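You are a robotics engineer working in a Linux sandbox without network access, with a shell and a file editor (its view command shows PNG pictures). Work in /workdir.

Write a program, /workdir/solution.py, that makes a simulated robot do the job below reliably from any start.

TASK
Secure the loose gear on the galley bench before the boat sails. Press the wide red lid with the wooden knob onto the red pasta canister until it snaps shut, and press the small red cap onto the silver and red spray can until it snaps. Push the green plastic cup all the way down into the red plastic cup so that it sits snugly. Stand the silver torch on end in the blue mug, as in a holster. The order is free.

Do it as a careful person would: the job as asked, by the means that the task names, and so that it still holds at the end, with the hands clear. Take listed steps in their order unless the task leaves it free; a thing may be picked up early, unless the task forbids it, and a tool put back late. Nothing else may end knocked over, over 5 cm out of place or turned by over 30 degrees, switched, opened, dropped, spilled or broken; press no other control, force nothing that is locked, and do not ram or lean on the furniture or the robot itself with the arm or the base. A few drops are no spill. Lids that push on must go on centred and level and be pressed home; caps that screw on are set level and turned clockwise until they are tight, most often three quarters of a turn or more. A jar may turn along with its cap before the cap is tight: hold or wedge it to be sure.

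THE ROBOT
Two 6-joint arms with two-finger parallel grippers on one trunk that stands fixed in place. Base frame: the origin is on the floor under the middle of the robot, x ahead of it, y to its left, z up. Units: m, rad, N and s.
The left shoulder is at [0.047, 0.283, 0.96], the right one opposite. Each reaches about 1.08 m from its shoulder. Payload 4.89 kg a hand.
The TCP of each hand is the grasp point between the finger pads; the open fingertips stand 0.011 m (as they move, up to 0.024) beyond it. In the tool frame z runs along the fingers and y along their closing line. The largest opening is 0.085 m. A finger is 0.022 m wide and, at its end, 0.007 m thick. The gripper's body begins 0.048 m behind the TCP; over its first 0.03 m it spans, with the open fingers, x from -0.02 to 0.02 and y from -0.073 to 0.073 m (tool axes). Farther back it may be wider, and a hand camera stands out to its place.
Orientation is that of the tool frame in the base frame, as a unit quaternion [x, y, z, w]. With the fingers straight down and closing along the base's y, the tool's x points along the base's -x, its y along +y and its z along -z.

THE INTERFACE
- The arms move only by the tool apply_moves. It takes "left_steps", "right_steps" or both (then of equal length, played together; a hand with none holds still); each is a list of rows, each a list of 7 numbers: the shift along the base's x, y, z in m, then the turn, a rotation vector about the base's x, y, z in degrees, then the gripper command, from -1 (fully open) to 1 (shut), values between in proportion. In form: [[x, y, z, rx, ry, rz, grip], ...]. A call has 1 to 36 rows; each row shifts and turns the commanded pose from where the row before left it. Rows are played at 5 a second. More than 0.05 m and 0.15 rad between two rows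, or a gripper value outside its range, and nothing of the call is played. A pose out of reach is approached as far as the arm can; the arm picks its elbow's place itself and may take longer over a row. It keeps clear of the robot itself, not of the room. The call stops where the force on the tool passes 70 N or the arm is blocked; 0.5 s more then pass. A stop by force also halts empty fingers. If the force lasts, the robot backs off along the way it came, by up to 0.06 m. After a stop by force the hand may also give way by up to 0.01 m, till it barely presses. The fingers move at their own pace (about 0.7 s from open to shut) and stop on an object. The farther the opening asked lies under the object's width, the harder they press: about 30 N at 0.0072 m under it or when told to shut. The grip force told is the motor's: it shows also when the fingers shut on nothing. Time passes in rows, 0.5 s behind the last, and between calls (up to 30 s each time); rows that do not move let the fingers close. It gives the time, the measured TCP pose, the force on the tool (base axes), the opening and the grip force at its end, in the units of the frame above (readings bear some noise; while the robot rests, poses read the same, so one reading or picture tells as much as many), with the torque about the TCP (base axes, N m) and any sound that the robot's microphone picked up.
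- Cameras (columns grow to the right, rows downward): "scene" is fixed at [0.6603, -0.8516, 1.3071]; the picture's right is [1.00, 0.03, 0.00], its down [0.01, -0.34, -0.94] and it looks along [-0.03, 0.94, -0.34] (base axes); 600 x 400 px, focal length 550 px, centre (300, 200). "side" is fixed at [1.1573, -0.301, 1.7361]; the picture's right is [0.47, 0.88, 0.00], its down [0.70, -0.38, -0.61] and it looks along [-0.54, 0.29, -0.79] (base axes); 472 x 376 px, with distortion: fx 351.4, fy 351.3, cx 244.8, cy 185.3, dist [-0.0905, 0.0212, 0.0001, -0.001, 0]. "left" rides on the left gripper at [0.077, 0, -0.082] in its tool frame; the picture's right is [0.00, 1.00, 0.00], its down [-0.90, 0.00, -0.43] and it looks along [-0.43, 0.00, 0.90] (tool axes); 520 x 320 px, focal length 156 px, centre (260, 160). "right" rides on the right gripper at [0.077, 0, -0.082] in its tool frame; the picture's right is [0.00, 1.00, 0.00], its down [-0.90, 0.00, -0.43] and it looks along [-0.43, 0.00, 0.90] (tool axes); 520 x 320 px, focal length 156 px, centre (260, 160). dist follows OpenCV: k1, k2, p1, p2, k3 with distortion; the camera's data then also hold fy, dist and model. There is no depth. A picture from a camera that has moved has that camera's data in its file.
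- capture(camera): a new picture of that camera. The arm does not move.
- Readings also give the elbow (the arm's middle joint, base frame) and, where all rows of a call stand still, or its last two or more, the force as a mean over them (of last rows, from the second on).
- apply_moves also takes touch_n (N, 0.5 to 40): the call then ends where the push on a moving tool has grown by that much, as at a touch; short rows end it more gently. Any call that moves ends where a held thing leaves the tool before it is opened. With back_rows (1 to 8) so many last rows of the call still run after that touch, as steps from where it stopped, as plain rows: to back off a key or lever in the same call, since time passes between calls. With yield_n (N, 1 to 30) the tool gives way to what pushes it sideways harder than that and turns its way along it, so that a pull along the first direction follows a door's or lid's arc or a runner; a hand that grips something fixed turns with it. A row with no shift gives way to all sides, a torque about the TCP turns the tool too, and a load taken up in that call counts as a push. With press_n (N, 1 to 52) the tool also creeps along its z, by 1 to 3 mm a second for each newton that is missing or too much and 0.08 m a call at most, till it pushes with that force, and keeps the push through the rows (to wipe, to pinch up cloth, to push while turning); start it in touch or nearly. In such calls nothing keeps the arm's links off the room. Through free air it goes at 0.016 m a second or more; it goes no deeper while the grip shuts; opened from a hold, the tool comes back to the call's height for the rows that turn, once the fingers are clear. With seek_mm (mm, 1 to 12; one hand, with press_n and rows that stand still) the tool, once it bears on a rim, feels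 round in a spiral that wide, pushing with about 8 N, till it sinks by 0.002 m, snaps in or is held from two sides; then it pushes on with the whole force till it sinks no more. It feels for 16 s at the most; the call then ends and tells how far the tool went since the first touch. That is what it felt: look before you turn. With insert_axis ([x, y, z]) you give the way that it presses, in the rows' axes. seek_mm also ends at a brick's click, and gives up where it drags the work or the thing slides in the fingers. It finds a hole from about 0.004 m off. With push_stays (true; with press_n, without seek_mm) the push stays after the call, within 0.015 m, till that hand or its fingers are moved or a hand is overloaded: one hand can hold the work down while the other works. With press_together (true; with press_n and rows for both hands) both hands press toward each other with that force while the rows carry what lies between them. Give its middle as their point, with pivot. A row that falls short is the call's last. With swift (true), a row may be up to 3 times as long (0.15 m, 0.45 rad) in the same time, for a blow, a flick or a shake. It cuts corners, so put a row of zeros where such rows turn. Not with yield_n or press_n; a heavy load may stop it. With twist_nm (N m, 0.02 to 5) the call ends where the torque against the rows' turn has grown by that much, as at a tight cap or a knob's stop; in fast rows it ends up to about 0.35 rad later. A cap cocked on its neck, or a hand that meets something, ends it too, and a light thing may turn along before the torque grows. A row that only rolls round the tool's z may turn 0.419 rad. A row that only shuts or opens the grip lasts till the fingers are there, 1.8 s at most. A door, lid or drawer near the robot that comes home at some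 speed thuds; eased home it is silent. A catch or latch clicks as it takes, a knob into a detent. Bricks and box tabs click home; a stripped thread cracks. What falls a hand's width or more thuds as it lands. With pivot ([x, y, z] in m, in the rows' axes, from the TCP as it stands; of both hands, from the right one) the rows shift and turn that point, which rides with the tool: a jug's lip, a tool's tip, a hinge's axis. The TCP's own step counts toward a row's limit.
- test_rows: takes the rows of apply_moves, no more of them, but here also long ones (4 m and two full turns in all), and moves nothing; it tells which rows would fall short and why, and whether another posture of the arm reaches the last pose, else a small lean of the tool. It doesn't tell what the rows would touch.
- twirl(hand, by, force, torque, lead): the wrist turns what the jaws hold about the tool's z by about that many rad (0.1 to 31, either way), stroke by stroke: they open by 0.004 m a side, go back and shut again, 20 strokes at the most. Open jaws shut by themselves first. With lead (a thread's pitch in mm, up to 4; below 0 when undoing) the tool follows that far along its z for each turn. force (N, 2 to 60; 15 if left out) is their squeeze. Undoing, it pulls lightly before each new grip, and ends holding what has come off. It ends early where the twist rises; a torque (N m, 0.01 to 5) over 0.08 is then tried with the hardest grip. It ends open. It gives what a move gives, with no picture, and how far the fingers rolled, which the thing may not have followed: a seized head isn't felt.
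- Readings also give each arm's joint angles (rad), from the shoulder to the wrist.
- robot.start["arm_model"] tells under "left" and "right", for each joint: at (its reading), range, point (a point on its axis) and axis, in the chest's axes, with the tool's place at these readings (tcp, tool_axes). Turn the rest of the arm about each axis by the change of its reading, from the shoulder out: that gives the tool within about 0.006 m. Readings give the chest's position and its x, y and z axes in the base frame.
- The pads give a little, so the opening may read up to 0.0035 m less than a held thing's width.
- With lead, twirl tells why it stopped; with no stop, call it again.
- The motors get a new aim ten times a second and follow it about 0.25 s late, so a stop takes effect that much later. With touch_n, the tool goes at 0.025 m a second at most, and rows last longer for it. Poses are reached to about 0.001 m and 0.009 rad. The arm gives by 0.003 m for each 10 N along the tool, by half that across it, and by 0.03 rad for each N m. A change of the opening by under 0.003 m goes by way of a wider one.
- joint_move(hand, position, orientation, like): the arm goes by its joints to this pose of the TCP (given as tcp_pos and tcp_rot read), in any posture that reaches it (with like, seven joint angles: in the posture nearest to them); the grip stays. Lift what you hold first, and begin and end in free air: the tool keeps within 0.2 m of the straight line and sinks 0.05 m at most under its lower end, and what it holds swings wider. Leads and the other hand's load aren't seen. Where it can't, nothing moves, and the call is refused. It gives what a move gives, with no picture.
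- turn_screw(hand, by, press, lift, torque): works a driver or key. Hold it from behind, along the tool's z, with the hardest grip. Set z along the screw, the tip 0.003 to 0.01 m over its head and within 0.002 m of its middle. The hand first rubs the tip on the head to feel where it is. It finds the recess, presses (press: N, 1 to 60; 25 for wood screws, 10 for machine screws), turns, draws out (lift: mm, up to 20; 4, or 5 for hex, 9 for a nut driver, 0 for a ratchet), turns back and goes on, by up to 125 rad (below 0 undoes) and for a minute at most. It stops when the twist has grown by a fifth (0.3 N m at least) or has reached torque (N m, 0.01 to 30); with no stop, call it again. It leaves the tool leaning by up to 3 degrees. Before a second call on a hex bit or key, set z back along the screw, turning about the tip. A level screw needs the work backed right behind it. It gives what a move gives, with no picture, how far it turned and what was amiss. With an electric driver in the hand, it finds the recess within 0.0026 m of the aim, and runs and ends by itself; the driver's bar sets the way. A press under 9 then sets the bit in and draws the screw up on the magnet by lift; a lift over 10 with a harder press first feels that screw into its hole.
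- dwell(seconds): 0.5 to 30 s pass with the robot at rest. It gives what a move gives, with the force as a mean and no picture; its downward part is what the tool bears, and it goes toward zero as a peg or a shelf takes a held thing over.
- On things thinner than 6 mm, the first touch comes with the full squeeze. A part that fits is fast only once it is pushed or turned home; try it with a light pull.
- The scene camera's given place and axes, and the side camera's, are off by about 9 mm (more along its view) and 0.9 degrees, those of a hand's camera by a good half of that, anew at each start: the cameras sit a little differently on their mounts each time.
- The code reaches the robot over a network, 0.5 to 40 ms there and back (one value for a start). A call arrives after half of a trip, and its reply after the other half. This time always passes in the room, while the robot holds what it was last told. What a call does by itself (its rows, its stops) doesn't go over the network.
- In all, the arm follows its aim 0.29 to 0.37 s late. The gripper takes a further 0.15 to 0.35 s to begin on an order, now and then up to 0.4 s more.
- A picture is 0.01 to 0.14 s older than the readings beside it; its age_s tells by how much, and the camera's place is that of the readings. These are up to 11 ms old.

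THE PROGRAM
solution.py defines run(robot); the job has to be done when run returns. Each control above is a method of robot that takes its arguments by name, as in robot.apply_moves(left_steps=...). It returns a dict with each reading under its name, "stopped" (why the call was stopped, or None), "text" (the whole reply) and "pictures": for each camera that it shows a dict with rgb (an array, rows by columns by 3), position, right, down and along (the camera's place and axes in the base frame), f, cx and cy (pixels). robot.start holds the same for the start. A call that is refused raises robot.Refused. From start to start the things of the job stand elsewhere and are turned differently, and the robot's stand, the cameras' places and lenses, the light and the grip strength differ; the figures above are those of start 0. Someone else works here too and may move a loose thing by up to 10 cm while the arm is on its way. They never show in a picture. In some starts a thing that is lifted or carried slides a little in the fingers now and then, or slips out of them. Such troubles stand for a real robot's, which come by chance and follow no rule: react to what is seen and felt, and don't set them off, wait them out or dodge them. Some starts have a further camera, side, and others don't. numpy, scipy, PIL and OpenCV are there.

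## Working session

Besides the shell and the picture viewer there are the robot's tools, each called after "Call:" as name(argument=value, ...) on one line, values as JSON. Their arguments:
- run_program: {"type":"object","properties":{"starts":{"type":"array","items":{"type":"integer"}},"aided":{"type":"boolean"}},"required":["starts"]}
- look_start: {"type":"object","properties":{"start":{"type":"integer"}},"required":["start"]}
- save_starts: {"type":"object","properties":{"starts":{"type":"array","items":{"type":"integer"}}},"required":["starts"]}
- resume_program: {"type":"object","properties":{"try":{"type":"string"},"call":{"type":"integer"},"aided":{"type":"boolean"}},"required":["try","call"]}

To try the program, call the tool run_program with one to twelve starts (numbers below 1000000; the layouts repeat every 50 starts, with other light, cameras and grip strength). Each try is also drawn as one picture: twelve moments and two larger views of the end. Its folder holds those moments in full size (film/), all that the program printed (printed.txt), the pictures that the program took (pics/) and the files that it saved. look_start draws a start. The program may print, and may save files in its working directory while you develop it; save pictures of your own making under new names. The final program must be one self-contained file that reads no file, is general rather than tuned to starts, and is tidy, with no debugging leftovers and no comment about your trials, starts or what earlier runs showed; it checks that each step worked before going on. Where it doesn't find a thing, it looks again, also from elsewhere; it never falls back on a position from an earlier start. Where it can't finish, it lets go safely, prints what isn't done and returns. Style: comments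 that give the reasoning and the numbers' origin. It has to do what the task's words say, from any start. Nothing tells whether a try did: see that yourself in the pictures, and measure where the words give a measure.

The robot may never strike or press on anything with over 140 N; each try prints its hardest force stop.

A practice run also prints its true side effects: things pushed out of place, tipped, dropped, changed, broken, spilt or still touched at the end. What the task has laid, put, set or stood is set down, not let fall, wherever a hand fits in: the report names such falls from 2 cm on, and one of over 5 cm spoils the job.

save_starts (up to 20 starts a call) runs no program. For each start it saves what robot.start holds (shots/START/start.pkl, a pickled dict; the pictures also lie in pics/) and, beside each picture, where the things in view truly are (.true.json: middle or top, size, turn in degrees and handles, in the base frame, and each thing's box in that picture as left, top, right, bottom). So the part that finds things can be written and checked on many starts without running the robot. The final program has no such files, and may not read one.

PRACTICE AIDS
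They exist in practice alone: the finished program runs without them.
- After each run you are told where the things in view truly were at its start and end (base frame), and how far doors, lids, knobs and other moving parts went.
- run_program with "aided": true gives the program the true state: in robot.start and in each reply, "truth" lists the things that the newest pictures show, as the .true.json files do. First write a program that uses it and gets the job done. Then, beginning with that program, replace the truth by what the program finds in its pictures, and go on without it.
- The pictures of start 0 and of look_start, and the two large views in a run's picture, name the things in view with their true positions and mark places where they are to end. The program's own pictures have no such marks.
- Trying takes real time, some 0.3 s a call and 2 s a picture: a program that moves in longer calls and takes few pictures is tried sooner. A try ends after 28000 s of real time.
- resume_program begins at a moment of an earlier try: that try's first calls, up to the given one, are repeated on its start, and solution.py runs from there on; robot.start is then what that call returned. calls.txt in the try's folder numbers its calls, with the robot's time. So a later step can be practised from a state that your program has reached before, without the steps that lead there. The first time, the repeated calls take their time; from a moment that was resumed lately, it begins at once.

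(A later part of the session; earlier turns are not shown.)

Call:
run_program(starts=[224,228,229,230,231,232,233], aided=true)

```text
start 224: the program ran to its end; ended at 351 s after 153 calls; force stops 0; side effects: none; picture: runs/053_start224/film.png
truly, at the start (base frame, m): canister middle [0.733, -0.22, 0.927], turned -108.0 degrees; penetrating oil can middle [0.541, 0.155, 0.941], turned -93.0 degrees; plastic cup middle [0.865, 0.201, 0.911], turned -39.0 degrees; spare beaker top [0.719, -0.046, 0.864], turned 158.0 degrees; torch middle [0.53, 0.007, 0.882], turned -89.0 degrees; mug blue top [0.551, -0.207, 0.864], turned -95.0 degrees; lid middle [0.61, 0.33, 0.883], turned -90.0 degrees; enamel mug middle [0.55, -0.222, 0.9], turned -95.0 degrees; plastic cup middle [0.719, -0.046, 0.91], turned 158.0 degrees; lid middle [0.59, -0.41, 0.882], turned -90.0 degrees
truly, at the end (base frame, m): canister middle [0.732, -0.22, 0.927], turned -108.0 degrees; penetrating oil can middle [0.541, 0.155, 0.941], turned -93.0 degrees; plastic cup middle [0.72, -0.047, 0.954], turned -56.0 degrees; spare beaker top [0.72, -0.048, 0.864], turned 152.0 degrees; torch middle [0.552, -0.21, 0.946], turned -23.0 degrees; lid middle [0.732, -0.22, 1.003], turned -70.0 degrees; plastic cup middle [0.72, -0.048, 0.91], turned 152.0 degrees; dish cloth middle [0.721, -0.001, 0.905]; cereal bowl middle [0.9, -0.11, 0.894], turned -90.0 degrees; enamel mug middle [0.55, -0.222, 0.9], turned -95.0 degrees; lid middle [0.541, 0.155, 1.013], turned -111.0 degrees; teaspoon middle [0.995, -0.1, 0.867], turned -85.0 degrees; funnel middle [1.015, -0.28, 0.922], turned -90.0 degrees; lid middle [1.14, -0.185, 1.07], turned -90.0 degrees; flask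 cup middle [1.14, -0.28, 1.092], turned -90.0 degrees; water bottle middle [1.14, -0.185, 0.966], turned -90.0 degrees
truly, parts that move: top drawer unit drawer slides from 0 (shut) to 475 (open) mm: 0 at the start, 0 to 0 on the way, 0 at the end; spray bottle trigger turns from 0 (shut) to 20 (open) degrees: -0 at the start, -0 to -0 on the way, -0 at the end; kitchen scale tare button slides from 0 (shut) to 2 (open) mm: -0 at the start, -0 to -0 on the way, -0 at the end; second drawer unit drawer slides from 0 (shut) to 475 (open) mm: 0 at the start, 0 to 0 on the way, 0 at the end; third drawer unit drawer slides from 0 (shut) to 475 (open) mm: 0 at the start, 0 to 0 on the way, 0 at the end; pan locker door turns from 0 (shut) to 108 (open) degrees: 0 at the start, 0 to 0 on the way, 0 at the end

start 228: the program ran to its end; ended at 278 s after 122 calls; force stops 0; side effects: none; picture: runs/053_start228/film.png
truly, at the start (base frame, m): canister middle [0.797, -0.225, 0.927], turned -56.0 degrees; penetrating oil can middle [0.708, 0.178, 0.941], turned 135.0 degrees; plastic cup middle [0.836, 0.169, 0.911], turned -81.0 degrees; spare beaker top [0.762, -0.095, 0.864], turned 10.0 degrees; torch middle [0.561, 0.019, 0.882], turned 2.0 degrees; mug blue top [0.589, -0.163, 0.864], turned -7.0 degrees; enamel mug middle [0.604, -0.165, 0.9], turned -7.0 degrees; lid middle [0.66, 0.38, 0.883], turned -90.0 degrees; lid middle [0.64, -0.36, 0.882], turned -90.0 degrees; plastic cup middle [0.762, -0.095, 0.91], turned 10.0 degrees
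truly, at the end (base frame, m): canister middle [0.797, -0.225, 0.927], turned -56.0 degrees; penetrating oil can middle [0.709, 0.178, 0.941], turned 135.0 degrees; plastic cup middle [0.763, -0.096, 0.954], turned -61.0 degrees; spare beaker top [0.763, -0.096, 0.864], turned 11.0 degrees; torch middle [0.587, -0.163, 0.946], turned -71.0 degrees; mug blue top [0.589, -0.163, 0.864], turned -7.0 degrees; lid middle [0.797, -0.225, 1.003], turned -80.0 degrees; plastic cup middle [0.763, -0.096, 0.91], turned 11.0 degrees; enamel mug middle [0.604, -0.165, 0.9], turned -7.0 degrees; cereal bowl middle [0.95, -0.06, 0.894], turned -90.0 degrees; lid middle [0.709, 0.178, 1.013], turned -110.0 degrees; kitchen scale middle [0.89, -0.445, 0.869], turned -90.0 degrees; funnel middle [1.065, -0.23, 0.922], turned -90.0 degrees; teaspoon middle [1.045, -0.05, 0.867], turned -85.0 degrees
truly, parts that move: top drawer unit drawer slides from 0 (shut) to 475 (open) mm: 0 at the start, 0 to 0 on the way, 0 at the end; spray bottle trigger turns from 0 (shut) to 20 (open) degrees: -0 at the start, -0 to -0 on the way, -0 at the end; kitchen scale tare button slides from 0 (shut) to 2 (open) mm: -0 at the start, -0 to -0 on the way, -0 at the end; second drawer unit drawer slides from 0 (shut) to 475 (open) mm: 0 at the start, 0 to 0 on the way, 0 at the end; third drawer unit drawer slides from 0 (shut) to 475 (open) mm: 0 at the start, 0 to 0 on the way, 0 at the end; pan locker door turns from 0 (shut) to 108 (open) degrees: 0 at the start, 0 to 0 on the way, 0 at the end

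start 229: the program ran to its end; ended at 294 s after 133 calls; force stops 0; side effects: none; picture: runs/053_start229/film.png
truly, at the start (base frame, m): canister middle [0.804, -0.263, 0.927], turned -154.0 degrees; penetrating oil can middle [0.514, 0.329, 0.941], turned 173.0 degrees; plastic cup middle [0.782, 0.169, 0.911], turned 46.0 degrees; spare beaker top [0.752, -0.114, 0.864], turned -77.0 degrees; torch middle [0.616, 0.103, 0.882], turned 92.0 degrees; mug blue top [0.492, -0.089, 0.864], turned -51.0 degrees; lid middle [0.61, 0.38, 0.883], turned -90.0 degrees; enamel mug middle [0.501, -0.101, 0.9], turned -51.0 degrees; dish brush middle [0.735, 0.52, 0.88], turned -88.0 degrees; dish cloth middle [0.84, 0.231, 0.862]; lid middle [0.59, -0.36, 0.882], turned -90.0 degrees; plastic cup middle [0.752, -0.114, 0.91], turned -77.0 degrees
truly, at the end (base frame, m): canister middle [0.805, -0.26, 0.927], turned -154.0 degrees; penetrating oil can middle [0.514, 0.33, 0.941], turned 172.0 degrees; plastic cup middle [0.752, -0.115, 0.954], turned 22.0 degrees; spare beaker top [0.752, -0.115, 0.864], turned -77.0 degrees; torch middle [0.489, -0.084, 0.946], turned -61.0 degrees; mug blue top [0.492, -0.089, 0.864], turned -51.0 degrees; lid middle [0.805, -0.26, 1.003], turned -77.0 degrees; plastic cup middle [0.752, -0.115, 0.91], turned -77.0 degrees; cereal bowl middle [0.9, -0.06, 0.894], turned -90.0 degrees; funnel middle [1.015, -0.23, 0.922], turned -90.0 degrees; enamel mug middle [0.501, -0.101, 0.9], turned -51.0 degrees; kitchen scale middle [0.84, -0.445, 0.869], turned -90.0 degrees; teaspoon middle [0.995, -0.05, 0.867], turned -85.0 degrees; kitchen scale tare button middle [0.754, -0.5, 0.879], slid to -0.0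 (shut 0.0, open 0.002); spray bottle trigger middle [1.117, -0.306, 1.085], turned to -0.0 degrees (shut 0.0, open 20.0); flask cup middle [1.14, -0.23, 1.092], turned -90.0 degrees
truly, parts that move: top drawer unit drawer slides from 0 (shut) to 475 (open) mm: 0 at the start, 0 to 0 on the way, 0 at the end; spray bottle trigger turns from 0 (shut) to 20 (open) degrees: -0 at the start, -0 to -0 on the way, -0 at the end; kitchen scale tare button slides from 0 (shut) to 2 (open) mm: -0 at the start, -0 to -0 on the way, -0 at the end; dial turns from 0 (shut) to 355 (open) degrees: 0 at the start, 0 to 0 on the way, 0 at the end; second drawer unit drawer slides from 0 (shut) to 475 (open) mm: 0 at the start, 0 to 0 on the way, 0 at the end; third drawer unit drawer slides from 0 (shut) to 475 (open) mm: 0 at the start, 0 to 0 on the way, 0 at the end; pan locker door turns from 0 (shut) to 108 (open) degrees: 0 at the start, 0 to 0 on the way, 0 at the end

start 230: the program ran to its end; ended at 287 s after 128 calls; force stops 0; side effects: none; picture: runs/053_start230/film.png
truly, at the start (base frame, m): canister middle [0.769, -0.18, 0.927], turned 162.0 degrees; penetrating oil can middle [0.546, 0.197, 0.941], turned -21.0 degrees; plastic cup middle [0.919, 0.104, 0.911], turned -68.0 degrees; spare beaker top [0.757, -0.018, 0.864], turned -89.0 degrees; torch middle [0.586, -0.084, 0.882], turned -32.0 degrees; mug blue top [0.548, -0.238, 0.864], turned 14.0 degrees; enamel mug middle [0.562, -0.234, 0.9], turned 14.0 degrees; lid middle [0.66, 0.33, 0.883], turned -90.0 degrees; lid middle [0.64, -0.41, 0.882], turned -90.0 degrees; plastic cup middle [0.757, -0.018, 0.91], turned -89.0 degrees; dish brush middle [0.785, 0.47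, 0.88], turned -88.0 degrees
truly, at the end (base frame, m): canister middle [0.769, -0.18, 0.927], turned 162.0 degrees; penetrating oil can middle [0.546, 0.199, 0.941], turned -21.0 degrees; plastic cup middle [0.755, -0.018, 0.956], turned -78.0 degrees; spare beaker top [0.755, -0.018, 0.864], turned -90.0 degrees; torch middle [0.549, -0.243, 0.946], turned 109.0 degrees; mug blue top [0.548, -0.238, 0.864], turned 14.0 degrees; lid middle [0.769, -0.18, 1.003], turned -70.0 degrees; plastic cup middle [0.755, -0.018, 0.91], turned -90.0 degrees; cereal bowl middle [0.95, -0.11, 0.894], turned -90.0 degrees; teaspoon middle [1.045, -0.1, 0.867], turned -85.0 degrees; enamel mug middle [0.562, -0.234, 0.9], turned 14.0 degrees; dish cloth middle [0.89, 0.181, 0.862]; lid middle [0.546, 0.199, 1.013], turned -100.0 degrees; funnel middle [1.065, -0.28, 0.922], turned -90.0 degrees; water bottle middle [1.19, -0.185, 0.966], turned -90.0 degrees; flask cup middle [1.19, -0.28, 1.092], turned -90.0 degrees
truly, parts that move: top drawer unit drawer slides from 0 (shut) to 475 (open) mm: 0 at the start, 0 to 0 on the way, 0 at the end; spray bottle trigger turns from 0 (shut) to 20 (open) degrees: -0 at the start, -0 to -0 on the way, -0 at the end; kitchen scale tare button slides from 0 (shut) to 2 (open) mm: -0 at the start, -0 to -0 on the way, -0 at the end; pan locker door turns from 0 (shut) to 108 (open) degrees: 0 at the start, 0 to 0 on the way, 0 at the end

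start 231: the program ran to its end; ended at 298 s after 129 calls; force stops 0; side effects: none; picture: runs/053_start231/film.png
truly, at the start (base frame, m): canister middle [0.768, -0.134, 0.927], turned 90.0 degrees; penetrating oil can middle [0.661, 0.145, 0.941], turned -160.0 degrees; plastic cup middle [0.766, 0.212, 0.911], turned -81.0 degrees; spare beaker top [0.811, 0.023, 0.864], turned -70.0 degrees; torch middle [0.552, 0.13, 0.882], turned -72.0 degrees; mug blue top [0.613, -0.097, 0.864], turned 5.0 degrees; lid middle [0.66, 0.43, 0.883], turned -90.0 degrees; enamel mug middle [0.628, -0.096, 0.9], turned 5.0 degrees; lid middle [0.64, -0.31, 0.882], turned -90.0 degrees; plastic cup middle [0.811, 0.023, 0.91], turned -70.0 degrees
truly, at the end (base frame, m): canister middle [0.768, -0.134, 0.927], turned 90.0 degrees; penetrating oil can middle [0.661, 0.145, 0.941], turned -160.0 degrees; plastic cup middle [0.811, 0.021, 0.954], turned 49.0 degrees; spare beaker top [0.811, 0.021, 0.864], turned -72.0 degrees; torch middle [0.609, -0.099, 0.946], turned 19.0 degrees; mug blue top [0.613, -0.097, 0.864], turned 5.0 degrees; lid middle [0.661, 0.145, 1.013], turned -120.0 degrees; plastic cup middle [0.811, 0.021, 0.91], turned -72.0 degrees; lid middle [0.768, -0.134, 1.003], turned -80.0 degrees; cereal bowl middle [0.95, -0.01, 0.894], turned -90.0 degrees; dish cloth middle [0.89, 0.281, 0.862]; teaspoon middle [1.045, 0.0, 0.867], turned -85.0 degrees; enamel mug middle [0.628, -0.096, 0.9], turned 5.0 degrees; lid middle [1.19, -0.085, 1.07], turned -90.0 degrees; funnel middle [1.065, -0.18, 0.922], turned -90.0 degrees; water bottle middle [1.19, -0.085, 0.966], turned -90.0 degrees
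truly, parts that move: top drawer unit drawer slides from 0 (shut) to 475 (open) mm: 0 at the start, 0 to 0 on the way, 0 at the end; spray bottle trigger turns from 0 (shut) to 20 (open) degrees: -0 at the start, -0 to -0 on the way, -0 at the end; kitchen scale tare button slides from 0 (shut) to 2 (open) mm: -0 at the start, -0 to -0 on the way, -0 at the end; pan locker door turns from 0 (shut) to 108 (open) degrees: 0 at the start, 0 to 0 on the way, 0 at the end

start 232: the program ran to its end; ended at 369 s after 169 calls; force stops 0; side effects: none; picture: runs/053_start232/film.png
truly, at the start (base frame, m): canister middle [0.975, -0.281, 0.927], turned 8.0 degrees; penetrating oil can middle [0.686, 0.218, 0.941], turned -46.0 degrees; plastic cup middle [0.846, 0.252, 0.911], turned 42.0 degrees; spare beaker top [0.859, -0.003, 0.864], turned 132.0 degrees; torch middle [0.719, -0.006, 0.882], turned 59.0 degrees; mug blue top [0.699, -0.165, 0.864], turned -165.0 degrees; lid middle [0.71, 0.38, 0.883], turned -90.0 degrees; plastic cup middle [0.859, -0.003, 0.91], turned 132.0 degrees
truly, at the end (base frame, m): canister middle [0.974, -0.281, 0.927], turned 8.0 degrees; penetrating oil can middle [0.686, 0.218, 0.941], turned -47.0 degrees; plastic cup middle [0.857, -0.003, 0.954], turned 21.0 degrees; spare beaker top [0.857, -0.003, 0.864], turned 130.0 degrees; torch middle [0.7, -0.164, 0.946], turned -32.0 degrees; mug blue top [0.699, -0.165, 0.864], turned -165.0 degrees; plastic cup middle [0.857, -0.003, 0.91], turned 130.0 degrees; enamel mug middle [0.685, -0.169, 0.9], turned -165.0 degrees; lid middle [0.974, -0.281, 1.003], turned -70.0 degrees; cereal bowl middle [1.0, -0.06, 0.894], turned -90.0 degrees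; lid middle [0.686, 0.218, 1.013], turned -101.0 degrees; teaspoon middle [1.095, -0.05, 0.867], turned -85.0 degrees; funnel middle [1.115, -0.23, 0.922], turned -90.0 degrees; kitchen scale middle [0.94, -0.445, 0.869], turned -90.0 degrees; lid middle [1.24, -0.135, 1.07], turned -90.0 degrees; dish cloth middle [0.94, 0.231, 0.862]
truly, parts that move: top drawer unit drawer slides from 0 (shut) to 475 (open) mm: 0 at the start, 0 to 0 on the way, 0 at the end; spray bottle trigger turns from 0 (shut) to 20 (open) degrees: -0 at the start, -0 to -0 on the way, -0 at the end; kitchen scale tare button slides from 0 (shut) to 2 (open) mm: -0 at the start, -0 to -0 on the way, -0 at the end; pan locker door turns from 0 (shut) to 108 (open) degrees: 0 at the start, 0 to 0 on the way, 0 at the end
Beginning again: the left arm was stopped: stopped in row 17 (left hand): the held thing left the tool; the commanded pose is now the measured one.

start 233: the program ran to its end; ended at 314 s after 136 calls; force stops 0; side effects: none; picture: runs/053_start233/film.png
truly, at the start (base frame, m): canister middle [0.914, -0.315, 0.927], turned -142.0 degrees; penetrating oil can middle [0.624, 0.165, 0.941], turned -48.0 degrees; plastic cup middle [0.887, 0.022, 0.91], turned -93.0 degrees; spare beaker top [0.845, -0.12, 0.864], turned 8.0 degrees; torch middle [0.605, -0.053, 0.882], turned -69.0 degrees; mug blue top [0.663, -0.231, 0.864], turned -23.0 degrees; enamel mug middle [0.677, -0.237, 0.9], turned -23.0 degrees
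truly, at the end (base frame, m): canister middle [0.914, -0.315, 0.927], turned -142.0 degrees; penetrating oil can middle [0.624, 0.165, 0.941], turned -48.0 degrees; plastic cup middle [0.845, -0.119, 0.954], turned -92.0 degrees; spare beaker top [0.845, -0.12, 0.864], turned 8.0 degrees; torch middle [0.659, -0.237, 0.946], turned 69.0 degrees; mug blue top [0.663, -0.231, 0.864], turned -23.0 degrees; lid middle [0.914, -0.315, 1.003], turned 150.0 degrees; plastic cup middle [0.845, -0.12, 0.91], turned 8.0 degrees; enamel mug middle [0.677, -0.237, 0.9], turned -23.0 degrees; cereal bowl middle [1.0, -0.11, 0.894], turned -90.0 degrees; teaspoon middle [1.095, -0.1, 0.867], turned -85.0 degrees; funnel middle [1.115, -0.28, 0.922], turned -90.0 degrees; lid middle [0.624, 0.165, 1.013], turned -110.0 degrees; kitchen scale middle [0.94, -0.495, 0.869], turned -90.0 degrees; lid middle [1.24, -0.185, 1.07], turned -90.0 degrees; kitchen scale tare button middle [0.854, -0.55, 0.879], slid to -0.0 (shut 0.0, open 0.002)
truly, parts that move: top drawer unit drawer slides from 0 (shut) to 475 (open) mm: 0 at the start, 0 to 0 on the way, 0 at the end; kitchen scale tare button slides from 0 (shut) to 2 (open) mm: -0 at the start, -0 to -0 on the way, -0 at the end; spray bottle trigger turns from 0 (shut) to 20 (open) degrees: -0 at the start, -0 to -0 on the way, -0 at the end; second drawer unit drawer slides from 0 (shut) to 475 (open) mm: 0 at the start, 0 to 0 on the way, 0 at the end; third drawer unit drawer slides from 0 (shut) to 475 (open) mm: 0 at the start, 0 to 0 on the way, 0 at the end; pan locker door turns from 0 (shut) to 108 (open) degrees: 0 at the start, 0 to 0 on the way, 0 at the end
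Beginning again: the torch needs another grasp.
```

```bash
cd /workdir; ./sum.py 053 | cut -c1-200; grep -n "PRINT" runs/053_start232/trace.txt | head; grep -B8 -A14 "left the tool" runs/053_start232/trace.txt | head -40 | cut -c1-170; tail -12 runs/053_start230/trace.txt | cut -c1-150
```

```text
053_start224 | 22:lid/R snap T[-0.2 0.2 2.5] | 48:cap/L snap T[-1.2 0.2 0.6] | 76:torch/R SETDOWN | 96:torch/L T[4.5 -4.6 -1.9] | 122:cup/L T[-1.4 -0.6 0.2] | 351.3s cpu 48
053_start228 | 22:lid/R snap T[-0.5 0. 2.7] | 47:cap/L snap T[-0.7 0. 0.7] | 70:torch/L T[-1.9 -0.2 -1.1] | 95:cup/L T[-2.9 -0. 0.6] | 278.3s cpu 40
053_start229 | 22:lid/R SEEK snap T[-0. 0.1 1.5] | 51:cap/L snap T[-0.9 0.1 0.4] | 78:torch/L T[0.5 -1.1 -3.3] | 105:cup/L T[-1.7 0.2 0.1] | 293.9s cpu 43
053_start230 | 22:lid/R snap T[-0.2 -0.2 1.] | 49:cap/L snap T[-1.2 0.1 0.9] | 73:torch/R T[0.3 -2.1 -2.8] | 102:cup/L T[-3. -0.3 2.1] | 286.7s cpu 39
053_start231 | 22:lid/R snap T[-0.1 -0.1 1.4] | 49:cap/L snap T[-0.5 -0.1 0.6] | 75:torch/L T[0.6 2.8 -2.1] | 101:cup/L T[-2.6 -0.3 0.5] | 298.0s cpu 39
053_start232 | 22:lid/R snap T[-0.5 0.2 1.8] | 47:cap/L snap T[-0.7 -0.1 0.5] | 74:torch/L SETDOWN <86:held thing left tool> | 96:torch/L SETDOWN | 114:torch/L T[0.8 -3.1 -1.4] | 142:cup/L T[-0.8 -1. 
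053_start233 | 22:lid/R snap T[-0.3 0.2 1.5] | 47:cap/L snap T[-0.5 0.1 1.4] | 75:torch/R <81:torch needs another grasp.> | 84:torch/R T[0.4 0.2 -2.9] | 110:cup/L T[-2. 0.2 1.4] | 313.6s cpu 43
49: 86 206.0 PRINT Beginning again: the left arm was stopped: stopped in row 17 (left hand): the held thing left the tool; the commanded pose is now the measured one.
 74 180.1   covering 0.96
 74 180.1 inspect True [-0.7 -0.1  0.5]
 74 180.1 TAKE torch left [707.6 -28.2 886.2] [-119.6    0. ]
 77 189.1 confirm torch at [719.  -7. 879.] err [ 0.  -0.7 -3. ] tilt 93.4/0 n 141 sup 0.67
 79 192.7 confirm torch at [719.  -7. 879.] err [-0.1 -0.9 -3. ] tilt 93.4/0 n 141 sup 0.69
 81 196.3 confirm torch at [719.  -7. 879.] err [-0.3 -0.8 -3. ] tilt 93.4/0 n 122 sup 0.75
 85 201.5 load torch at [718.  -8. 938.] err [-0.1 -1.1 -3.2] tilt 93.3/0 held [106.3  -0.    1.8] seen [ 1.8 -0.5 -0.7] 0.49 [0.49 0.46] w 0.0296
 85 201.5 SETDOWN [700. -10. 879.] [ 0.9  0.5 -0.1]
 86 206.0 move left None z 1.0071 F [-0.2, -0.3, 0.2] w 0.0002  stopped in row 17 (left hand): the held thing left the tool;
 86 206.0 PRINT Beginning again: the left arm was stopped: stopped in row 17 (left hand): the held thing left the tool; the commanded pose is now the measured one.
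 96 228.9   find torch at [711.  -4. 879.] err [ 1.  -1.2 -3. ] tilt 93.4/36 [ 0.2 -1.  -0.1] 0.52
 96 228.9   find torch at [717.  -1. 879.] err [ 7.   1.9 -3. ] tilt 93.4/36 [ 0.2 -1.  -0.1] 0.44
 96 228.9 TAKE torch left [716.2 -26.6 886.2] [-76.9   0. ]
 99 238.7 confirm torch at [709.  -4. 879.] err [-0.9 -0.8 -3. ] tilt 93.4/36 n 141 sup 0.67
101 242.3 confirm torch at [709.  -4. 879.] err [-0.8 -0.9 -3. ] tilt 93.4/36 n 141 sup 0.68
103 246.1 confirm torch at [709.  -1. 879.] err [-1.2  1.8 -3. ] tilt 93.4/36 n 119 sup 0.64
107 251.4 load torch at [710.  -1. 940.] err [-2.3  2.2 -2.5] tilt 93.3/36 held [105.5  -0.    2. ] seen [-0.7 -0.6 -0.7] 0.57 [0.57 0.59] w 0.0298
107 251.4 SETDOWN [700. -10. 879.] [ 0.9  0.5 -0.1]
109 258.6 load torch at [699.  -9. 939.] err [-1.6 -2.1 -2.7] tilt 93.9/36 held [105.5  -0.    2. ] seen [-0.5  0.8 -0.8] 0.56 [0.56 0.58] w 0.0298
111 261.1 load torch at [699. -10. 904.] err [-0.7 -2.3 -2.6] tilt 93.4/36 held [105.5  -0.    2. ] seen [-0.8  0.7 -0.6] 0.52 [0.52 0.52] w 0.0298
112 265.7 move left 2.5 z 0.8867 F [0.3, 0.3, -1.7] w 0.0298  stopped in row 19 (left hand): the force on the tool changed
112 265.7 letgo [718.7   0.8 886.7] [29.9  0.3] foot-goal [-1.  -0.4  0.3] f 22.9
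114 268.8 TAKE torch left [723.8   3.8 888.6] [ 30.  -22.5]
117 272.9 confirm torch at [704. -10. 879.] err [ 3.5 -1.7 -3. ] tilt 93.4/36 n 143 sup 0.70
108 251.8 confirm green cup at [920. 105. 910.] err [ 1.3  0.8 -1. ] tilt 0.0/0 n 162 sup 0.97
110 254.7 confirm green cup at [920. 105. 910.] err [ 1.   0.7 -1. ] tilt 0.0/0 n 145 sup 0.83
113 258.4 load green cup at [921. 104. 935.] err [ 0.5  0.6 -0.9] tilt 0.0/1 held [34.2 -0.  85. ] seen [ 0.6  0.2 -2.3] 1.00 [] w 0.073
115 263.0 load green cup at [ 757.  -18. 1035.] err [ 0.4  0.5 -0.6] tilt 0.3/1 held [34.2 -0.  85. ] seen [ 1.3  0.1 -2.5] 0.99 [] w 0.073
115 263.0 confirm red cup at [757. -17. 910.] err [ 0.4  0.9 -0. ] tilt 0.0/0 n 121 sup 0.86
120 275.3 move left 18 z 0.9968 F [-1.0, -0.3, 1.5] w 0.073  stopped in row 17 (left hand): the force on the tool changed
120 275.3 letgo [755.6 -16.  996.8] [-20.2  22.9] foot-goal [-0.5 -0.1  0.7] f 36.5
126 283.0   target red cup at [756. -17. 910.] err [ 0.6  0.9 -0. ] tilt 0.0/0 0.46 0.46 0.46
126 283.0   inspect green cup at [754. -17. 957.] err [-0.7  0.6  0.6] tilt 1.9/0 [0. 0. 1.] 0.62
126 283.0   covering 0.78
126 283.0 inspect True [-3.  -0.3  2.1]
128 286.7 cpu 39 rss 249
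```

Call:
run_program(starts=[234,235,236,237,238,239,240,241], aided=true)

```text
start 234: the program ran to its end; ended at 312 s after 135 calls; force stops 0; side effects: none; picture: runs/054_start234/film.png
truly, at the start (base frame, m): canister middle [0.778, -0.247, 0.927], turned 67.0 degrees; penetrating oil can middle [0.557, 0.281, 0.941], turned -73.0 degrees; plastic cup middle [0.841, 0.128, 0.911], turned 135.0 degrees; spare beaker top [0.762, -0.009, 0.864], turned -141.0 degrees; torch middle [0.518, 0.01, 0.882], turned -69.0 degrees; mug blue top [0.504, -0.181, 0.864], turned 60.0 degrees; enamel mug middle [0.512, -0.168, 0.9], turned 60.0 degrees; lid middle [0.59, -0.36, 0.882], turned -90.0 degrees; plastic cup middle [0.762, -0.009, 0.91], turned -141.0 degrees
truly, at the end (base frame, m): canister middle [0.778, -0.247, 0.927], turned 67.0 degrees; penetrating oil can middle [0.557, 0.281, 0.941], turned -73.0 degrees; plastic cup middle [0.761, -0.008, 0.954], turned 125.0 degrees; spare beaker top [0.761, -0.008, 0.864], turned -140.0 degrees; torch middle [0.507, -0.185, 0.946], turned 118.0 degrees; mug blue top [0.504, -0.181, 0.864], turned 60.0 degrees; plastic cup middle [0.761, -0.008, 0.91], turned -140.0 degrees; cereal bowl middle [0.9, -0.06, 0.894], turned -90.0 degrees; dish cloth middle [0.84, 0.231, 0.862]; lid middle [0.778, -0.247, 1.003], turned -76.0 degrees; teaspoon middle [0.995, -0.05, 0.867], turned -85.0 degrees; lid middle [0.557, 0.281, 1.013], turned -100.0 degrees; lid middle [1.14, -0.135, 1.07], turned -90.0 degrees; funnel middle [1.015, -0.23, 0.922], turned -90.0 degrees; water bottle middle [1.14, -0.135, 0.966], turned -90.0 degrees; side plate middle [1.087, 0.24, 0.87], turned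 -90.0 degrees
truly, parts that move: top drawer unit drawer slides from 0 (shut) to 475 (open) mm: 0 at the start, 0 to 0 on the way, 0 at the end; spray bottle trigger turns from 0 (shut) to 20 (open) degrees: -0 at the start, -0 to -0 on the way, -0 at the end; kitchen scale tare button slides from 0 (shut) to 2 (open) mm: -0 at the start, -0 to -0 on the way, -0 at the end; dial turns from 0 (shut) to 355 (open) degrees: 0 at the start, 0 to 0 on the way, 0 at the end; second drawer unit drawer slides from 0 (shut) to 475 (open) mm: 0 at the start, 0 to 0 on the way, 0 at the end; third drawer unit drawer slides from 0 (shut) to 475 (open) mm: 0 at the start, 0 to 0 on the way, 0 at the end

start 235: the program ran to its end; ended at 345 s after 152 calls; force stops 0; side effects: none; picture: runs/054_start235/film.png
truly, at the start (base frame, m): canister middle [0.853, -0.159, 0.927], turned 82.0 degrees; penetrating oil can middle [0.595, 0.203, 0.941], turned -39.0 degrees; plastic cup middle [1.002, 0.187, 0.911], turned -118.0 degrees; spare beaker top [0.837, 0.007, 0.864], turned 166.0 degrees; torch middle [0.711, 0.136, 0.882], turned -88.0 degrees; mug blue top [0.679, -0.151, 0.864], turned 119.0 degrees
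truly, at the end (base frame, m): canister middle [0.853, -0.159, 0.927], turned 82.0 degrees; penetrating oil can middle [0.595, 0.204, 0.941], turned -39.0 degrees; plastic cup middle [0.835, 0.007, 0.954], turned -124.0 degrees; spare beaker top [0.835, 0.006, 0.864], turned 164.0 degrees; torch middle [0.676, -0.152, 0.946], turned 10.0 degrees; mug blue top [0.679, -0.151, 0.864], turned 119.0 degrees; plastic cup middle [0.835, 0.006, 0.91], turned 164.0 degrees; lid middle [0.853, -0.159, 1.003], turned -70.0 degrees; cereal bowl middle [1.0, -0.06, 0.894], turned -90.0 degrees; dish cloth middle [0.94, 0.231, 0.862]; teaspoon middle [1.095, -0.05, 0.867], turned -85.0 degrees; lid middle [0.595, 0.204, 1.013], turned -111.0 degrees; enamel mug middle [0.672, -0.138, 0.9], turned 119.0 degrees; lid middle [1.24, -0.135, 1.07], turned -90.0 degrees; funnel middle [1.115, -0.23, 0.922], turned -90.0 degrees; water bottle middle [1.24, -0.135, 0.966], turned -90.0 degrees
truly, parts that move: top drawer unit drawer slides from 0 (shut) to 475 (open) mm: 0 at the start, 0 to 0 on the way, 0 at the end; spray bottle trigger turns from 0 (shut) to 20 (open) degrees: -0 at the start, -0 to -0 on the way, -0 at the end; kitchen scale tare button slides from 0 (shut) to 2 (open) mm: -0 at the start, -0 to -0 on the way, -0 at the end; second drawer unit drawer slides from 0 (shut) to 475 (open) mm: 0 at the start, 0 to 0 on the way, 0 at the end

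start 236: the program ran to its end; ended at 304 s after 124 calls; force stops 0; side effects: none; picture: runs/054_start236/film.png
truly, at the start (base frame, m): canister middle [0.815, -0.286, 0.927], turned -3.0 degrees; penetrating oil can middle [0.589, 0.207, 0.941], turned -68.0 degrees; plastic cup middle [0.948, 0.085, 0.91], turned 5.0 degrees; spare beaker top [0.792, 0.055, 0.864], turned -165.0 degrees; torch middle [0.639, 0.005, 0.882], turned -37.0 degrees; mug blue top [0.567, -0.223, 0.864], turned 33.0 degrees; enamel mug middle [0.58, -0.215, 0.9], turned 33.0 degrees; lid middle [0.64, -0.36, 0.882], turned -90.0 degrees
truly, at the end (base frame, m): canister middle [0.815, -0.286, 0.927], turned -4.0 degrees; penetrating oil can middle [0.59, 0.206, 0.941], turned -68.0 degrees; plastic cup middle [0.792, 0.055, 0.955], turned 4.0 degrees; spare beaker top [0.792, 0.055, 0.864], turned -167.0 degrees; torch middle [0.567, -0.228, 0.946], turned 99.0 degrees; mug blue top [0.567, -0.223, 0.864], turned 33.0 degrees; plastic cup middle [0.792, 0.055, 0.91], turned -167.0 degrees; cereal bowl middle [0.95, -0.06, 0.894], turned -90.0 degrees; lid middle [0.815, -0.286, 1.003], turned -80.0 degrees; lid middle [0.59, 0.206, 1.013], turned -111.0 degrees; teaspoon middle [1.045, -0.05, 0.867], turned -85.0 degrees; dish cloth middle [0.89, 0.231, 0.862]; lid middle [1.19, -0.135, 1.07], turned -90.0 degrees; funnel middle [1.065, -0.23, 0.922], turned -90.0 degrees; enamel mug middle [0.58, -0.215, 0.9], turned 33.0 degrees; water bottle middle [1.19, -0.135, 0.966], turned -90.0 degrees
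truly, parts that move: top drawer unit drawer slides from 0 (shut) to 475 (open) mm: 0 at the start, 0 to 0 on the way, 0 at the end; spray bottle trigger turns from 0 (shut) to 20 (open) degrees: -0 at the start, -0 to -0 on the way, -0 at the end; kitchen scale tare button slides from 0 (shut) to 2 (open) mm: -0 at the start, -0 to -0 on the way, -0 at the end; second drawer unit drawer slides from 0 (shut) to 475 (open) mm: 0 at the start, 0 to 0 on the way, 0 at the end; third drawer unit drawer slides from 0 (shut) to 475 (open) mm: 0 at the start, 0 to 0 on the way, 0 at the end; pan locker door turns from 0 (shut) to 108 (open) degrees: 0 at the start, 0 to 0 on the way, 0 at the end

start 237: the program ran to its end; ended at 321 s after 131 calls; force stops 0; side effects: dish cloth was pushed out of place; picture: runs/054_start237/film.png
truly, at the start (base frame, m): canister middle [0.734, -0.27, 0.927], turned 46.0 degrees; penetrating oil can middle [0.701, 0.018, 0.941], turned -75.0 degrees; plastic cup middle [0.788, 0.23, 0.911], turned 99.0 degrees; spare beaker top [0.741, -0.136, 0.864], turned -176.0 degrees; torch middle [0.528, 0.126, 0.882], turned -8.0 degrees; mug blue top [0.561, -0.218, 0.864], turned -127.0 degrees; enamel mug middle [0.552, -0.23, 0.9], turned -127.0 degrees; lid middle [0.59, -0.41, 0.882], turned -90.0 degrees; lid middle [0.61, 0.33, 0.883], turned -90.0 degrees; plastic cup middle [0.741, -0.136, 0.91], turned -176.0 degrees
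truly, at the end (base frame, m): canister middle [0.734, -0.27, 0.927], turned 46.0 degrees; penetrating oil can middle [0.701, 0.018, 0.941], turned -75.0 degrees; plastic cup middle [0.744, -0.133, 0.956], turned 51.0 degrees; spare beaker top [0.745, -0.133, 0.864], turned -179.0 degrees; torch middle [0.56, -0.222, 0.946], turned 108.0 degrees; mug blue top [0.561, -0.218, 0.864], turned -127.0 degrees; lid middle [0.734, -0.27, 1.003], turned -70.0 degrees; lid middle [0.701, 0.018, 1.013], turned -120.0 degrees; plastic cup middle [0.745, -0.133, 0.91], turned -179.0 degrees; dish cloth middle [0.775, -0.111, 0.887]; enamel mug middle [0.552, -0.23, 0.9], turned -127.0 degrees; cereal bowl middle [0.9, -0.11, 0.894], turned -90.0 degrees; teaspoon middle [0.995, -0.1, 0.867], turned -85.0 degrees; funnel middle [1.015, -0.28, 0.922], turned -90.0 degrees; kitchen scale middle [0.84, -0.495, 0.869], turned -90.0 degrees
truly, parts that move: spray bottle trigger turns from 0 (shut) to 20 (open) degrees: -0 at the start, -0 to -0 on the way, -0 at the end; kitchen scale tare button slides from 0 (shut) to 2 (open) mm: -0 at the start, -0 to -0 on the way, -0 at the end

start 238: the program ran to its end; ended at 382 s after 160 calls; force stops 0; side effects: none; picture: runs/054_start238/film.png
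truly, at the start (base frame, m): canister middle [0.848, -0.223, 0.927], turned -139.0 degrees; penetrating oil can middle [0.612, 0.218, 0.941], turned 26.0 degrees; plastic cup middle [0.81, 0.198, 0.911], turned -46.0 degrees; spare beaker top [0.803, -0.001, 0.864], turned -175.0 degrees; torch middle [0.591, 0.094, 0.882], turned -171.0 degrees; mug blue top [0.579, -0.082, 0.864], turned 74.0 degrees; lid middle [0.66, 0.43, 0.883], turned -90.0 degrees; enamel mug middle [0.583, -0.068, 0.9], turned 74.0 degrees; lid middle [0.64, -0.31, 0.882], turned -90.0 degrees; dish brush middle [0.785, 0.57, 0.88], turned -88.0 degrees
truly, at the end (base frame, m): canister middle [0.847, -0.224, 0.927], turned -140.0 degrees; penetrating oil can middle [0.612, 0.218, 0.941], turned 26.0 degrees; plastic cup middle [0.802, -0.003, 0.955], turned -56.0 degrees; spare beaker top [0.802, -0.003, 0.864], turned -175.0 degrees; torch middle [0.58, -0.081, 0.946], turned 9.0 degrees; mug blue top [0.579, -0.082, 0.864], turned 74.0 degrees; plastic cup middle [0.802, -0.003, 0.91], turned -175.0 degrees; cereal bowl middle [0.95, -0.01, 0.894], turned -90.0 degrees; lid middle [0.612, 0.218, 1.013], turned -111.0 degrees; lid middle [0.847, -0.224, 1.003], turned 145.0 degrees; teaspoon middle [1.045, 0.0, 0.867], turned -85.0 degrees; dish cloth middle [0.89, 0.281, 0.862]; enamel mug middle [0.583, -0.068, 0.9], turned 74.0 degrees; lid middle [1.19, -0.085, 1.07], turned -90.0 degrees; funnel middle [1.065, -0.18, 0.922], turned -90.0 degrees; water bottle middle [1.19, -0.085, 0.966], turned -90.0 degrees
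truly, parts that move: top drawer unit drawer slides from 0 (shut) to 475 (open) mm: 0 at the start, 0 to 0 on the way, 0 at the end; spray bottle trigger turns from 0 (shut) to 20 (open) degrees: -0 at the start, -0 to -0 on the way, -0 at the end; kitchen scale tare button slides from 0 (shut) to 2 (open) mm: -0 at the start, -0 to -0 on the way, -0 at the end; pan locker door turns from 0 (shut) to 108 (open) degrees: 0 at the start, 0 to 0 on the way, 0 at the end
Beginning again: the right arm was stopped: stopped in row 25 (right hand): the held thing left the tool; the commanded pose is now the measured one.
Beginning again: the torch is not where it was.

start 239: the program ran to its end; ended at 339 s after 144 calls; force stops 0; side effects: none; picture: runs/054_start239/film.png
truly, at the start (base frame, m): canister middle [0.756, -0.113, 0.927], turned 97.0 degrees; penetrating oil can middle [0.551, 0.365, 0.941], turned 21.0 degrees; plastic cup middle [0.931, 0.128, 0.91], turned -162.0 degrees; spare beaker top [0.871, -0.189, 0.864], turned 174.0 degrees; torch middle [0.555, 0.125, 0.882], turned 117.0 degrees; mug blue top [0.545, -0.123, 0.864], turned -8.0 degrees; enamel mug middle [0.56, -0.125, 0.9], turned -8.0 degrees; lid middle [0.66, 0.43, 0.883], turned -90.0 degrees
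truly, at the end (base frame, m): canister middle [0.757, -0.113, 0.927], turned 97.0 degrees; penetrating oil can middle [0.551, 0.365, 0.941], turned 21.0 degrees; plastic cup middle [0.872, -0.189, 0.955], turned -172.0 degrees; spare beaker top [0.872, -0.189, 0.864], turned 174.0 degrees; torch middle [0.544, -0.12, 0.946], turned -62.0 degrees; mug blue top [0.545, -0.123, 0.864], turned -8.0 degrees; lid middle [0.757, -0.113, 1.003], turned -70.0 degrees; enamel mug middle [0.56, -0.125, 0.9], turned -8.0 degrees; plastic cup middle [0.872, -0.189, 0.91], turned 174.0 degrees; kitchen scale tare button middle [0.804, -0.45, 0.879], slid to -0.0 (shut 0.0, open 0.002); kitchen scale middle [0.89, -0.395, 0.869], turned -90.0 degrees; cereal bowl middle [0.95, -0.01, 0.894], turned -90.0 degrees; funnel middle [1.065, -0.18, 0.922], turned -90.0 degrees
truly, parts that move: top drawer unit drawer slides from 0 (shut) to 475 (open) mm: 0 at the start, 0 to 0 on the way, 0 at the end; kitchen scale tare button slides from 0 (shut) to 2 (open) mm: -0 at the start, -0 to -0 on the way, -0 at the end; spray bottle trigger turns from 0 (shut) to 20 (open) degrees: -0 at the start, -0 to -0 on the way, -0 at the end
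Beginning again: the torch needs another grasp.
Beginning again: the torch needs another grasp.

start 240: the program ran to its end; ended at 387 s after 168 calls; force stops 0; side effects: none; picture: runs/054_start240/film.png
truly, at the start (base frame, m): canister middle [0.805, -0.157, 0.927], turned 83.0 degrees; penetrating oil can middle [0.562, 0.241, 0.941], turned -161.0 degrees; plastic cup middle [0.765, 0.318, 0.911], turned 27.0 degrees; spare beaker top [0.803, 0.002, 0.864], turned -128.0 degrees; torch middle [0.559, 0.091, 0.882], turned -61.0 degrees; mug blue top [0.543, -0.137, 0.864], turned -85.0 degrees; enamel mug middle [0.544, -0.152, 0.9], turned -85.0 degrees; lid middle [0.64, -0.31, 0.882], turned -90.0 degrees; lid middle [0.66, 0.43, 0.883], turned -90.0 degrees; plastic cup middle [0.803, 0.002, 0.91], turned -128.0 degrees
truly, at the end (base frame, m): canister middle [0.805, -0.157, 0.927], turned 83.0 degrees; penetrating oil can middle [0.562, 0.242, 0.941], turned -161.0 degrees; plastic cup middle [0.801, 0.001, 0.954], turned -22.0 degrees; spare beaker top [0.801, 0.001, 0.864], turned -127.0 degrees; torch middle [0.539, -0.137, 0.946], turned -40.0 degrees; mug blue top [0.543, -0.137, 0.864], turned -85.0 degrees; lid middle [0.805, -0.157, 1.003], turned -80.0 degrees; plastic cup middle [0.801, 0.001, 0.91], turned -127.0 degrees; cereal bowl middle [0.95, -0.01, 0.894], turned -90.0 degrees; teaspoon middle [1.045, 0.0, 0.867], turned -85.0 degrees; funnel middle [1.065, -0.18, 0.922], turned -90.0 degrees; lid middle [1.19, -0.085, 1.07], turned -90.0 degrees; flask cup middle [1.19, -0.18, 1.092], turned -90.0 degrees; enamel mug middle [0.544, -0.152, 0.9], turned -85.0 degrees; spray bottle trigger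 middle [1.167, -0.256, 1.085], turned to -0.0 degrees (shut 0.0, open 20.0); water bottle middle [1.19, -0.085, 0.966], turned -90.0 degrees
truly, parts that move: top drawer unit drawer slides from 0 (shut) to 475 (open) mm: 0 at the start, 0 to 0 on the way, 0 at the end; spray bottle trigger turns from 0 (shut) to 20 (open) degrees: -0 at the start, -0 to -0 on the way, -0 at the end; kitchen scale tare button slides from 0 (shut) to 2 (open) mm: -0 at the start, -0 to -0 on the way, -0 at the end; second drawer unit drawer slides from 0 (shut) to 475 (open) mm: 0 at the start, 0 to 0 on the way, 0 at the end; pan locker door turns from 0 (shut) to 108 (open) degrees: 0 at the start, 0 to 0 on the way, 0 at the end
Beginning again: the right arm was stopped: stopped in row 10 (right hand): the held thing left the tool; the commanded pose is now the measured one.
Beginning again: the left arm was stopped: stopped in row 17 (left hand): the held thing left the tool; the commanded pose is now the measured one.

start 241: the program ran to its end; ended at 298 s after 129 calls; force stops 0; side effects: none; picture: runs/054_start241/film.png
truly, at the start (base frame, m): canister middle [0.832, -0.234, 0.927], turned 160.0 degrees; penetrating oil can middle [0.662, 0.271, 0.941], turned -43.0 degrees; plastic cup middle [0.812, 0.135, 0.911], turned 74.0 degrees; spare beaker top [0.764, 0.006, 0.864], turned 164.0 degrees; torch middle [0.545, 0.075, 0.882], turned 73.0 degrees; mug blue top [0.625, -0.235, 0.864], turned 161.0 degrees; lid middle [0.66, 0.38, 0.883], turned -90.0 degrees; enamel mug middle [0.611, -0.23, 0.9], turned 161.0 degrees; dish brush middle [0.785, 0.52, 0.88], turned -88.0 degrees; lid middle [0.64, -0.36, 0.882], turned -90.0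 degrees; dish cloth middle [0.89, 0.231, 0.862]; top drawer unit drawer middle [0.739, 0.455, 0.743], slid to 0.0 (shut 0.0, open 0.475); plastic cup middle [0.764, 0.006, 0.91], turned 164.0 degrees
truly, at the end (base frame, m): canister middle [0.832, -0.234, 0.927], turned 160.0 degrees; penetrating oil can middle [0.662, 0.271, 0.941], turned -43.0 degrees; plastic cup middle [0.762, 0.002, 0.954], turned 93.0 degrees; spare beaker top [0.762, 0.001, 0.864], turned 166.0 degrees; torch middle [0.625, -0.228, 0.946], turned -81.0 degrees; mug blue top [0.625, -0.235, 0.864], turned 161.0 degrees; plastic cup middle [0.762, 0.001, 0.91], turned 166.0 degrees; lid middle [0.662, 0.271, 1.013], turned -100.0 degrees; cereal bowl middle [0.95, -0.06, 0.894], turned -90.0 degrees; dish cloth middle [0.89, 0.231, 0.862]; lid middle [0.832, -0.234, 1.003], turned -80.0 degrees; teaspoon middle [1.045, -0.05, 0.867], turned -85.0 degrees; enamel mug middle [0.611, -0.23, 0.9], turned 161.0 degrees; lid middle [1.19, -0.135, 1.07], turned -90.0 degrees
truly, parts that move: top drawer unit drawer slides from 0 (shut) to 475 (open) mm: 0 at the start, 0 to 0 on the way, 0 at the end; spray bottle trigger turns from 0 (shut) to 20 (open) degrees: -0 at the start, -0 to -0 on the way, -0 at the end; kitchen scale tare button slides from 0 (shut) to 2 (open) mm: -0 at the start, -0 to -0 on the way, -0 at the end; pan locker door turns from 0 (shut) to 108 (open) degrees: 0 at the start, 0 to 0 on the way, 0 at the end
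```

```bash
cd /workdir; ./sum.py 054 | cut -c1-330; grep -n "TAKE\|PRINT\|SETDOWN\|find\|load\|letgo" runs/054_start238/trace.txt | sed -n 14,50p | cut -c1-170
```

```text
054_start234 | 22:lid/R snap T[-0. -0.1 1.9] | 49:cap/L snap T[-1.1 0.1 1.1] | 76:torch/R T[0.1 -2.5 -1.7] | 103:cup/L T[-3.2 -0. 1.1] | 312.1s cpu 53
054_start235 | 22:lid/R snap T[-0.2 0.2 1.7] | 49:cap/L snap T[-1.2 -0.1 -0.2] | 76:torch/R SETDOWN | 95:torch/L T[2.3 2.3 -2.7] | 125:cup/L T[-6.3 1.1 0.1] | 344.8s cpu 57
054_start236 | 22:lid/R snap T[-0.1 -0.1 1.] | 48:cap/L snap T[-0.6 0. 0.4] | 72:torch/R T[0.7 -1.1 -1.5] | 97:cup/L T[-2.5 0.9 0.6] | 304.2s cpu 51
054_start237 | 22:lid/R SEEK snap T[0.1 0.1 2.8] | 49:cap/L snap T[-0.7 0.1 0.8] | 74:torch/R T[2.2 -1.8 -2.4] | 104:cup/L T[-2.7 0.9 3.] | 320.8s cpu 52
054_start238 | 22:lid/R thud <33:held thing left tool> | 43:lid/R SEEK snap T[0. 0. 2.2] | 70:cap/L snap T[-0.9 -0.2 1.] | 94:torch/L <99:torch is not where it was.> | 108:torch/L T[3.2 4.1 -2.6] | 135:cup/L T[-3.2 -0.8 1.5] | 382.0s cpu 68
054_start239 | 22:lid/R snap T[-0.2 0.1 1.4] | 47:cap/L snap T[-1. -0.1 0.7] | 70:torch/L <77:torch needs another grasp.> | 80:torch/R <86:torch needs another grasp.> | 89:torch/L T[-2.2 4.8 -1.3] | 115:cup/L T[-1.9 0.7 1.7] | 339.1s cpu 59
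054_start240 | 22:lid/R thud <33:held thing left tool> | 43:lid/R snap T[-0.3 0.2 1.6] | 69:cap/L thud <82:held thing left tool> | 92:cap/L snap T[-0.2 0.5 -0.] | 115:torch/L T[0. 2.1 -3.4] | 143:cup/L T[-3.5 -1. 0.5] | 387.0s cpu 64
054_start241 | 22:lid/R snap T[-0.3 0.2 1.7] | 48:cap/L snap T[-0.6 -0.3 0.7] | 73:torch/L T[0.3 7.6 -2.6] | 101:cup/L T[-2.9 -1. 0.5] | 298.0s cpu 54
15: 22  59.4 TAKE canister lid right [ 642.1 -310.3  911.3] [ 0.  -7.5]
19: 32 103.2 load canister lid at [ 641. -310.  906.] err [ 0.6 -0.3 -0.7] tilt 0.4/1 held [-5.6  0.  52.1] seen [ 1.1  0.3 -2. ] 0.96 [] w 0.0205
21: 33 109.5 PRINT Beginning again: the right arm was stopped: stopped in row 25 (right hand): the held thing left the tool; the commanded pose is now the measured one.
22: 43 130.8   find canister lid at [ 655. -159.  882.] err [-0.2 -0.5 -0.5] tilt 0.0/0 [0. 0. 1.] 0.84
23: 43 130.8 TAKE canister lid right [ 657.3 -162.4  912.1] [310. -15.]
27: 53 150.4 load canister lid at [ 656. -160.  906.] err [ 0.4 -0.5 -0.4] tilt 0.2/0 held [-9.7  0.  52.1] seen [ 0.5  0.4 -1.3] 0.96 [] w 0.0207
28: 55 154.9 load canister lid at [ 697. -308. 1053.] err [ 2.4 -0.5  0.7] tilt 2.7/7 held [-7.   4.1 52. ] seen [-0.  0.  0.] 0.63 [0.63 0.57] w 0.021
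30: 57 158.5 load canister lid at [ 849. -222. 1041.] err [ 1.9 -0.3  1.2] tilt 0.6/8 held [-7.   4.1 52. ] seen [0.2 1.2 1.1] 0.63 [0.63 0.63] w 0.021
35: 64 176.4 letgo [ 846.5 -227.4 1034.8] [-90.3 -11.3] foot-goal [-1.8 -0.7  0.8] f 43.5
40: 70 189.4 TAKE spray can cap left [659.6 431.1 886. ] [10.  0.]
44: 81 213.3 load spray can cap at [660. 430. 908.] err [-0.4 -0.   0.4] tilt 0.2/0 held [-0.3  0.  25.8] seen [ 0.3  0.7 -0.5] 1.00 [] w 0.0648
45: 83 218.4 load spray can cap at [ 610.  219. 1077.] err [-1.6  0.5  0.6] tilt 1.9/0 held [ 0.3  0.6 18.3] seen [-0. -0.  0.] 0.61 [0.41 0.61] w 0.0648
48: 88 230.0 letgo [ 612.7  217.8 1009.4] [-10.  -1.] foot-goal [ 0.5 -0.1  1.1] f 43.5
53: 94 240.2 TAKE torch left [624.  100.4 887.2] [  9.2 -45. ]
55: 99 252.3 PRINT Beginning again: the torch is not where it was.
56:108 275.0   find torch at [682.  71. 879.] err [ 1.3  1.5 -3. ] tilt 93.4/0 [ 1.   0.2 -0.1] 0.72
57:108 275.0   find torch at [682.  71. 879.] err [ 1.3  1.5 -3. ] tilt 93.4/0 [ 1.   0.2 -0.1] 0.72
58:108 275.0 TAKE torch left [709.2  76.4 888.6] [ 12.2 -22.5]
62:119 297.4 load torch at [683.  71. 939.] err [ 2.1  1.5 -2.9] tilt 93.2/1 held [100.2  -0.   46.4] seen [-0.2 -0.1 -1.3] 0.92 [] w 0.0302
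63:121 305.3 load torch at [ 432.    8. 1093.] err [-1.4  0.9  4.8] tilt 1.4/93 held [99.  -0.5 44.6] seen [ 0.  0. -0.] 0.93 [] w 0.0299
65:123 310.4 load torch at [ 580.  -82. 1079.] err [-1.   0.1  4.4] tilt 0.6/92 held [99.  -0.5 44.6] seen [ 0.1  0.1 -2. ] 0.59 [0.59 0.62] w 0.0299
68:129 324.4 letgo [574.1 -80.8 976.4] [ 0.1 69.3] foot-goal [0.1 1.  4. ] f 43.8
73:135 334.0 TAKE green cup left [811.  199.4 952. ] [350.  15.]
77:146 353.4 load green cup at [809. 199. 934.] err [-0.1  1.3 -0.9] tilt 0.0/1 held [23.  -0.  89.2] seen [-0.1 -0.3 -2.4] 0.98 [] w 0.0731
78:148 357.9 load green cup at [ 805.   -0. 1036.] err [ 0.   0.7 -1.1] tilt 0.3/1 held [23.  -0.  89.2] seen [ 0.7 -0.7 -2.7] 0.99 [] w 0.0731
81:152 369.3 letgo [801.5  -0.3 995.8] [-19.7  15.3] foot-goal [ 0.2  0.4 -0.8] f 44.0
```

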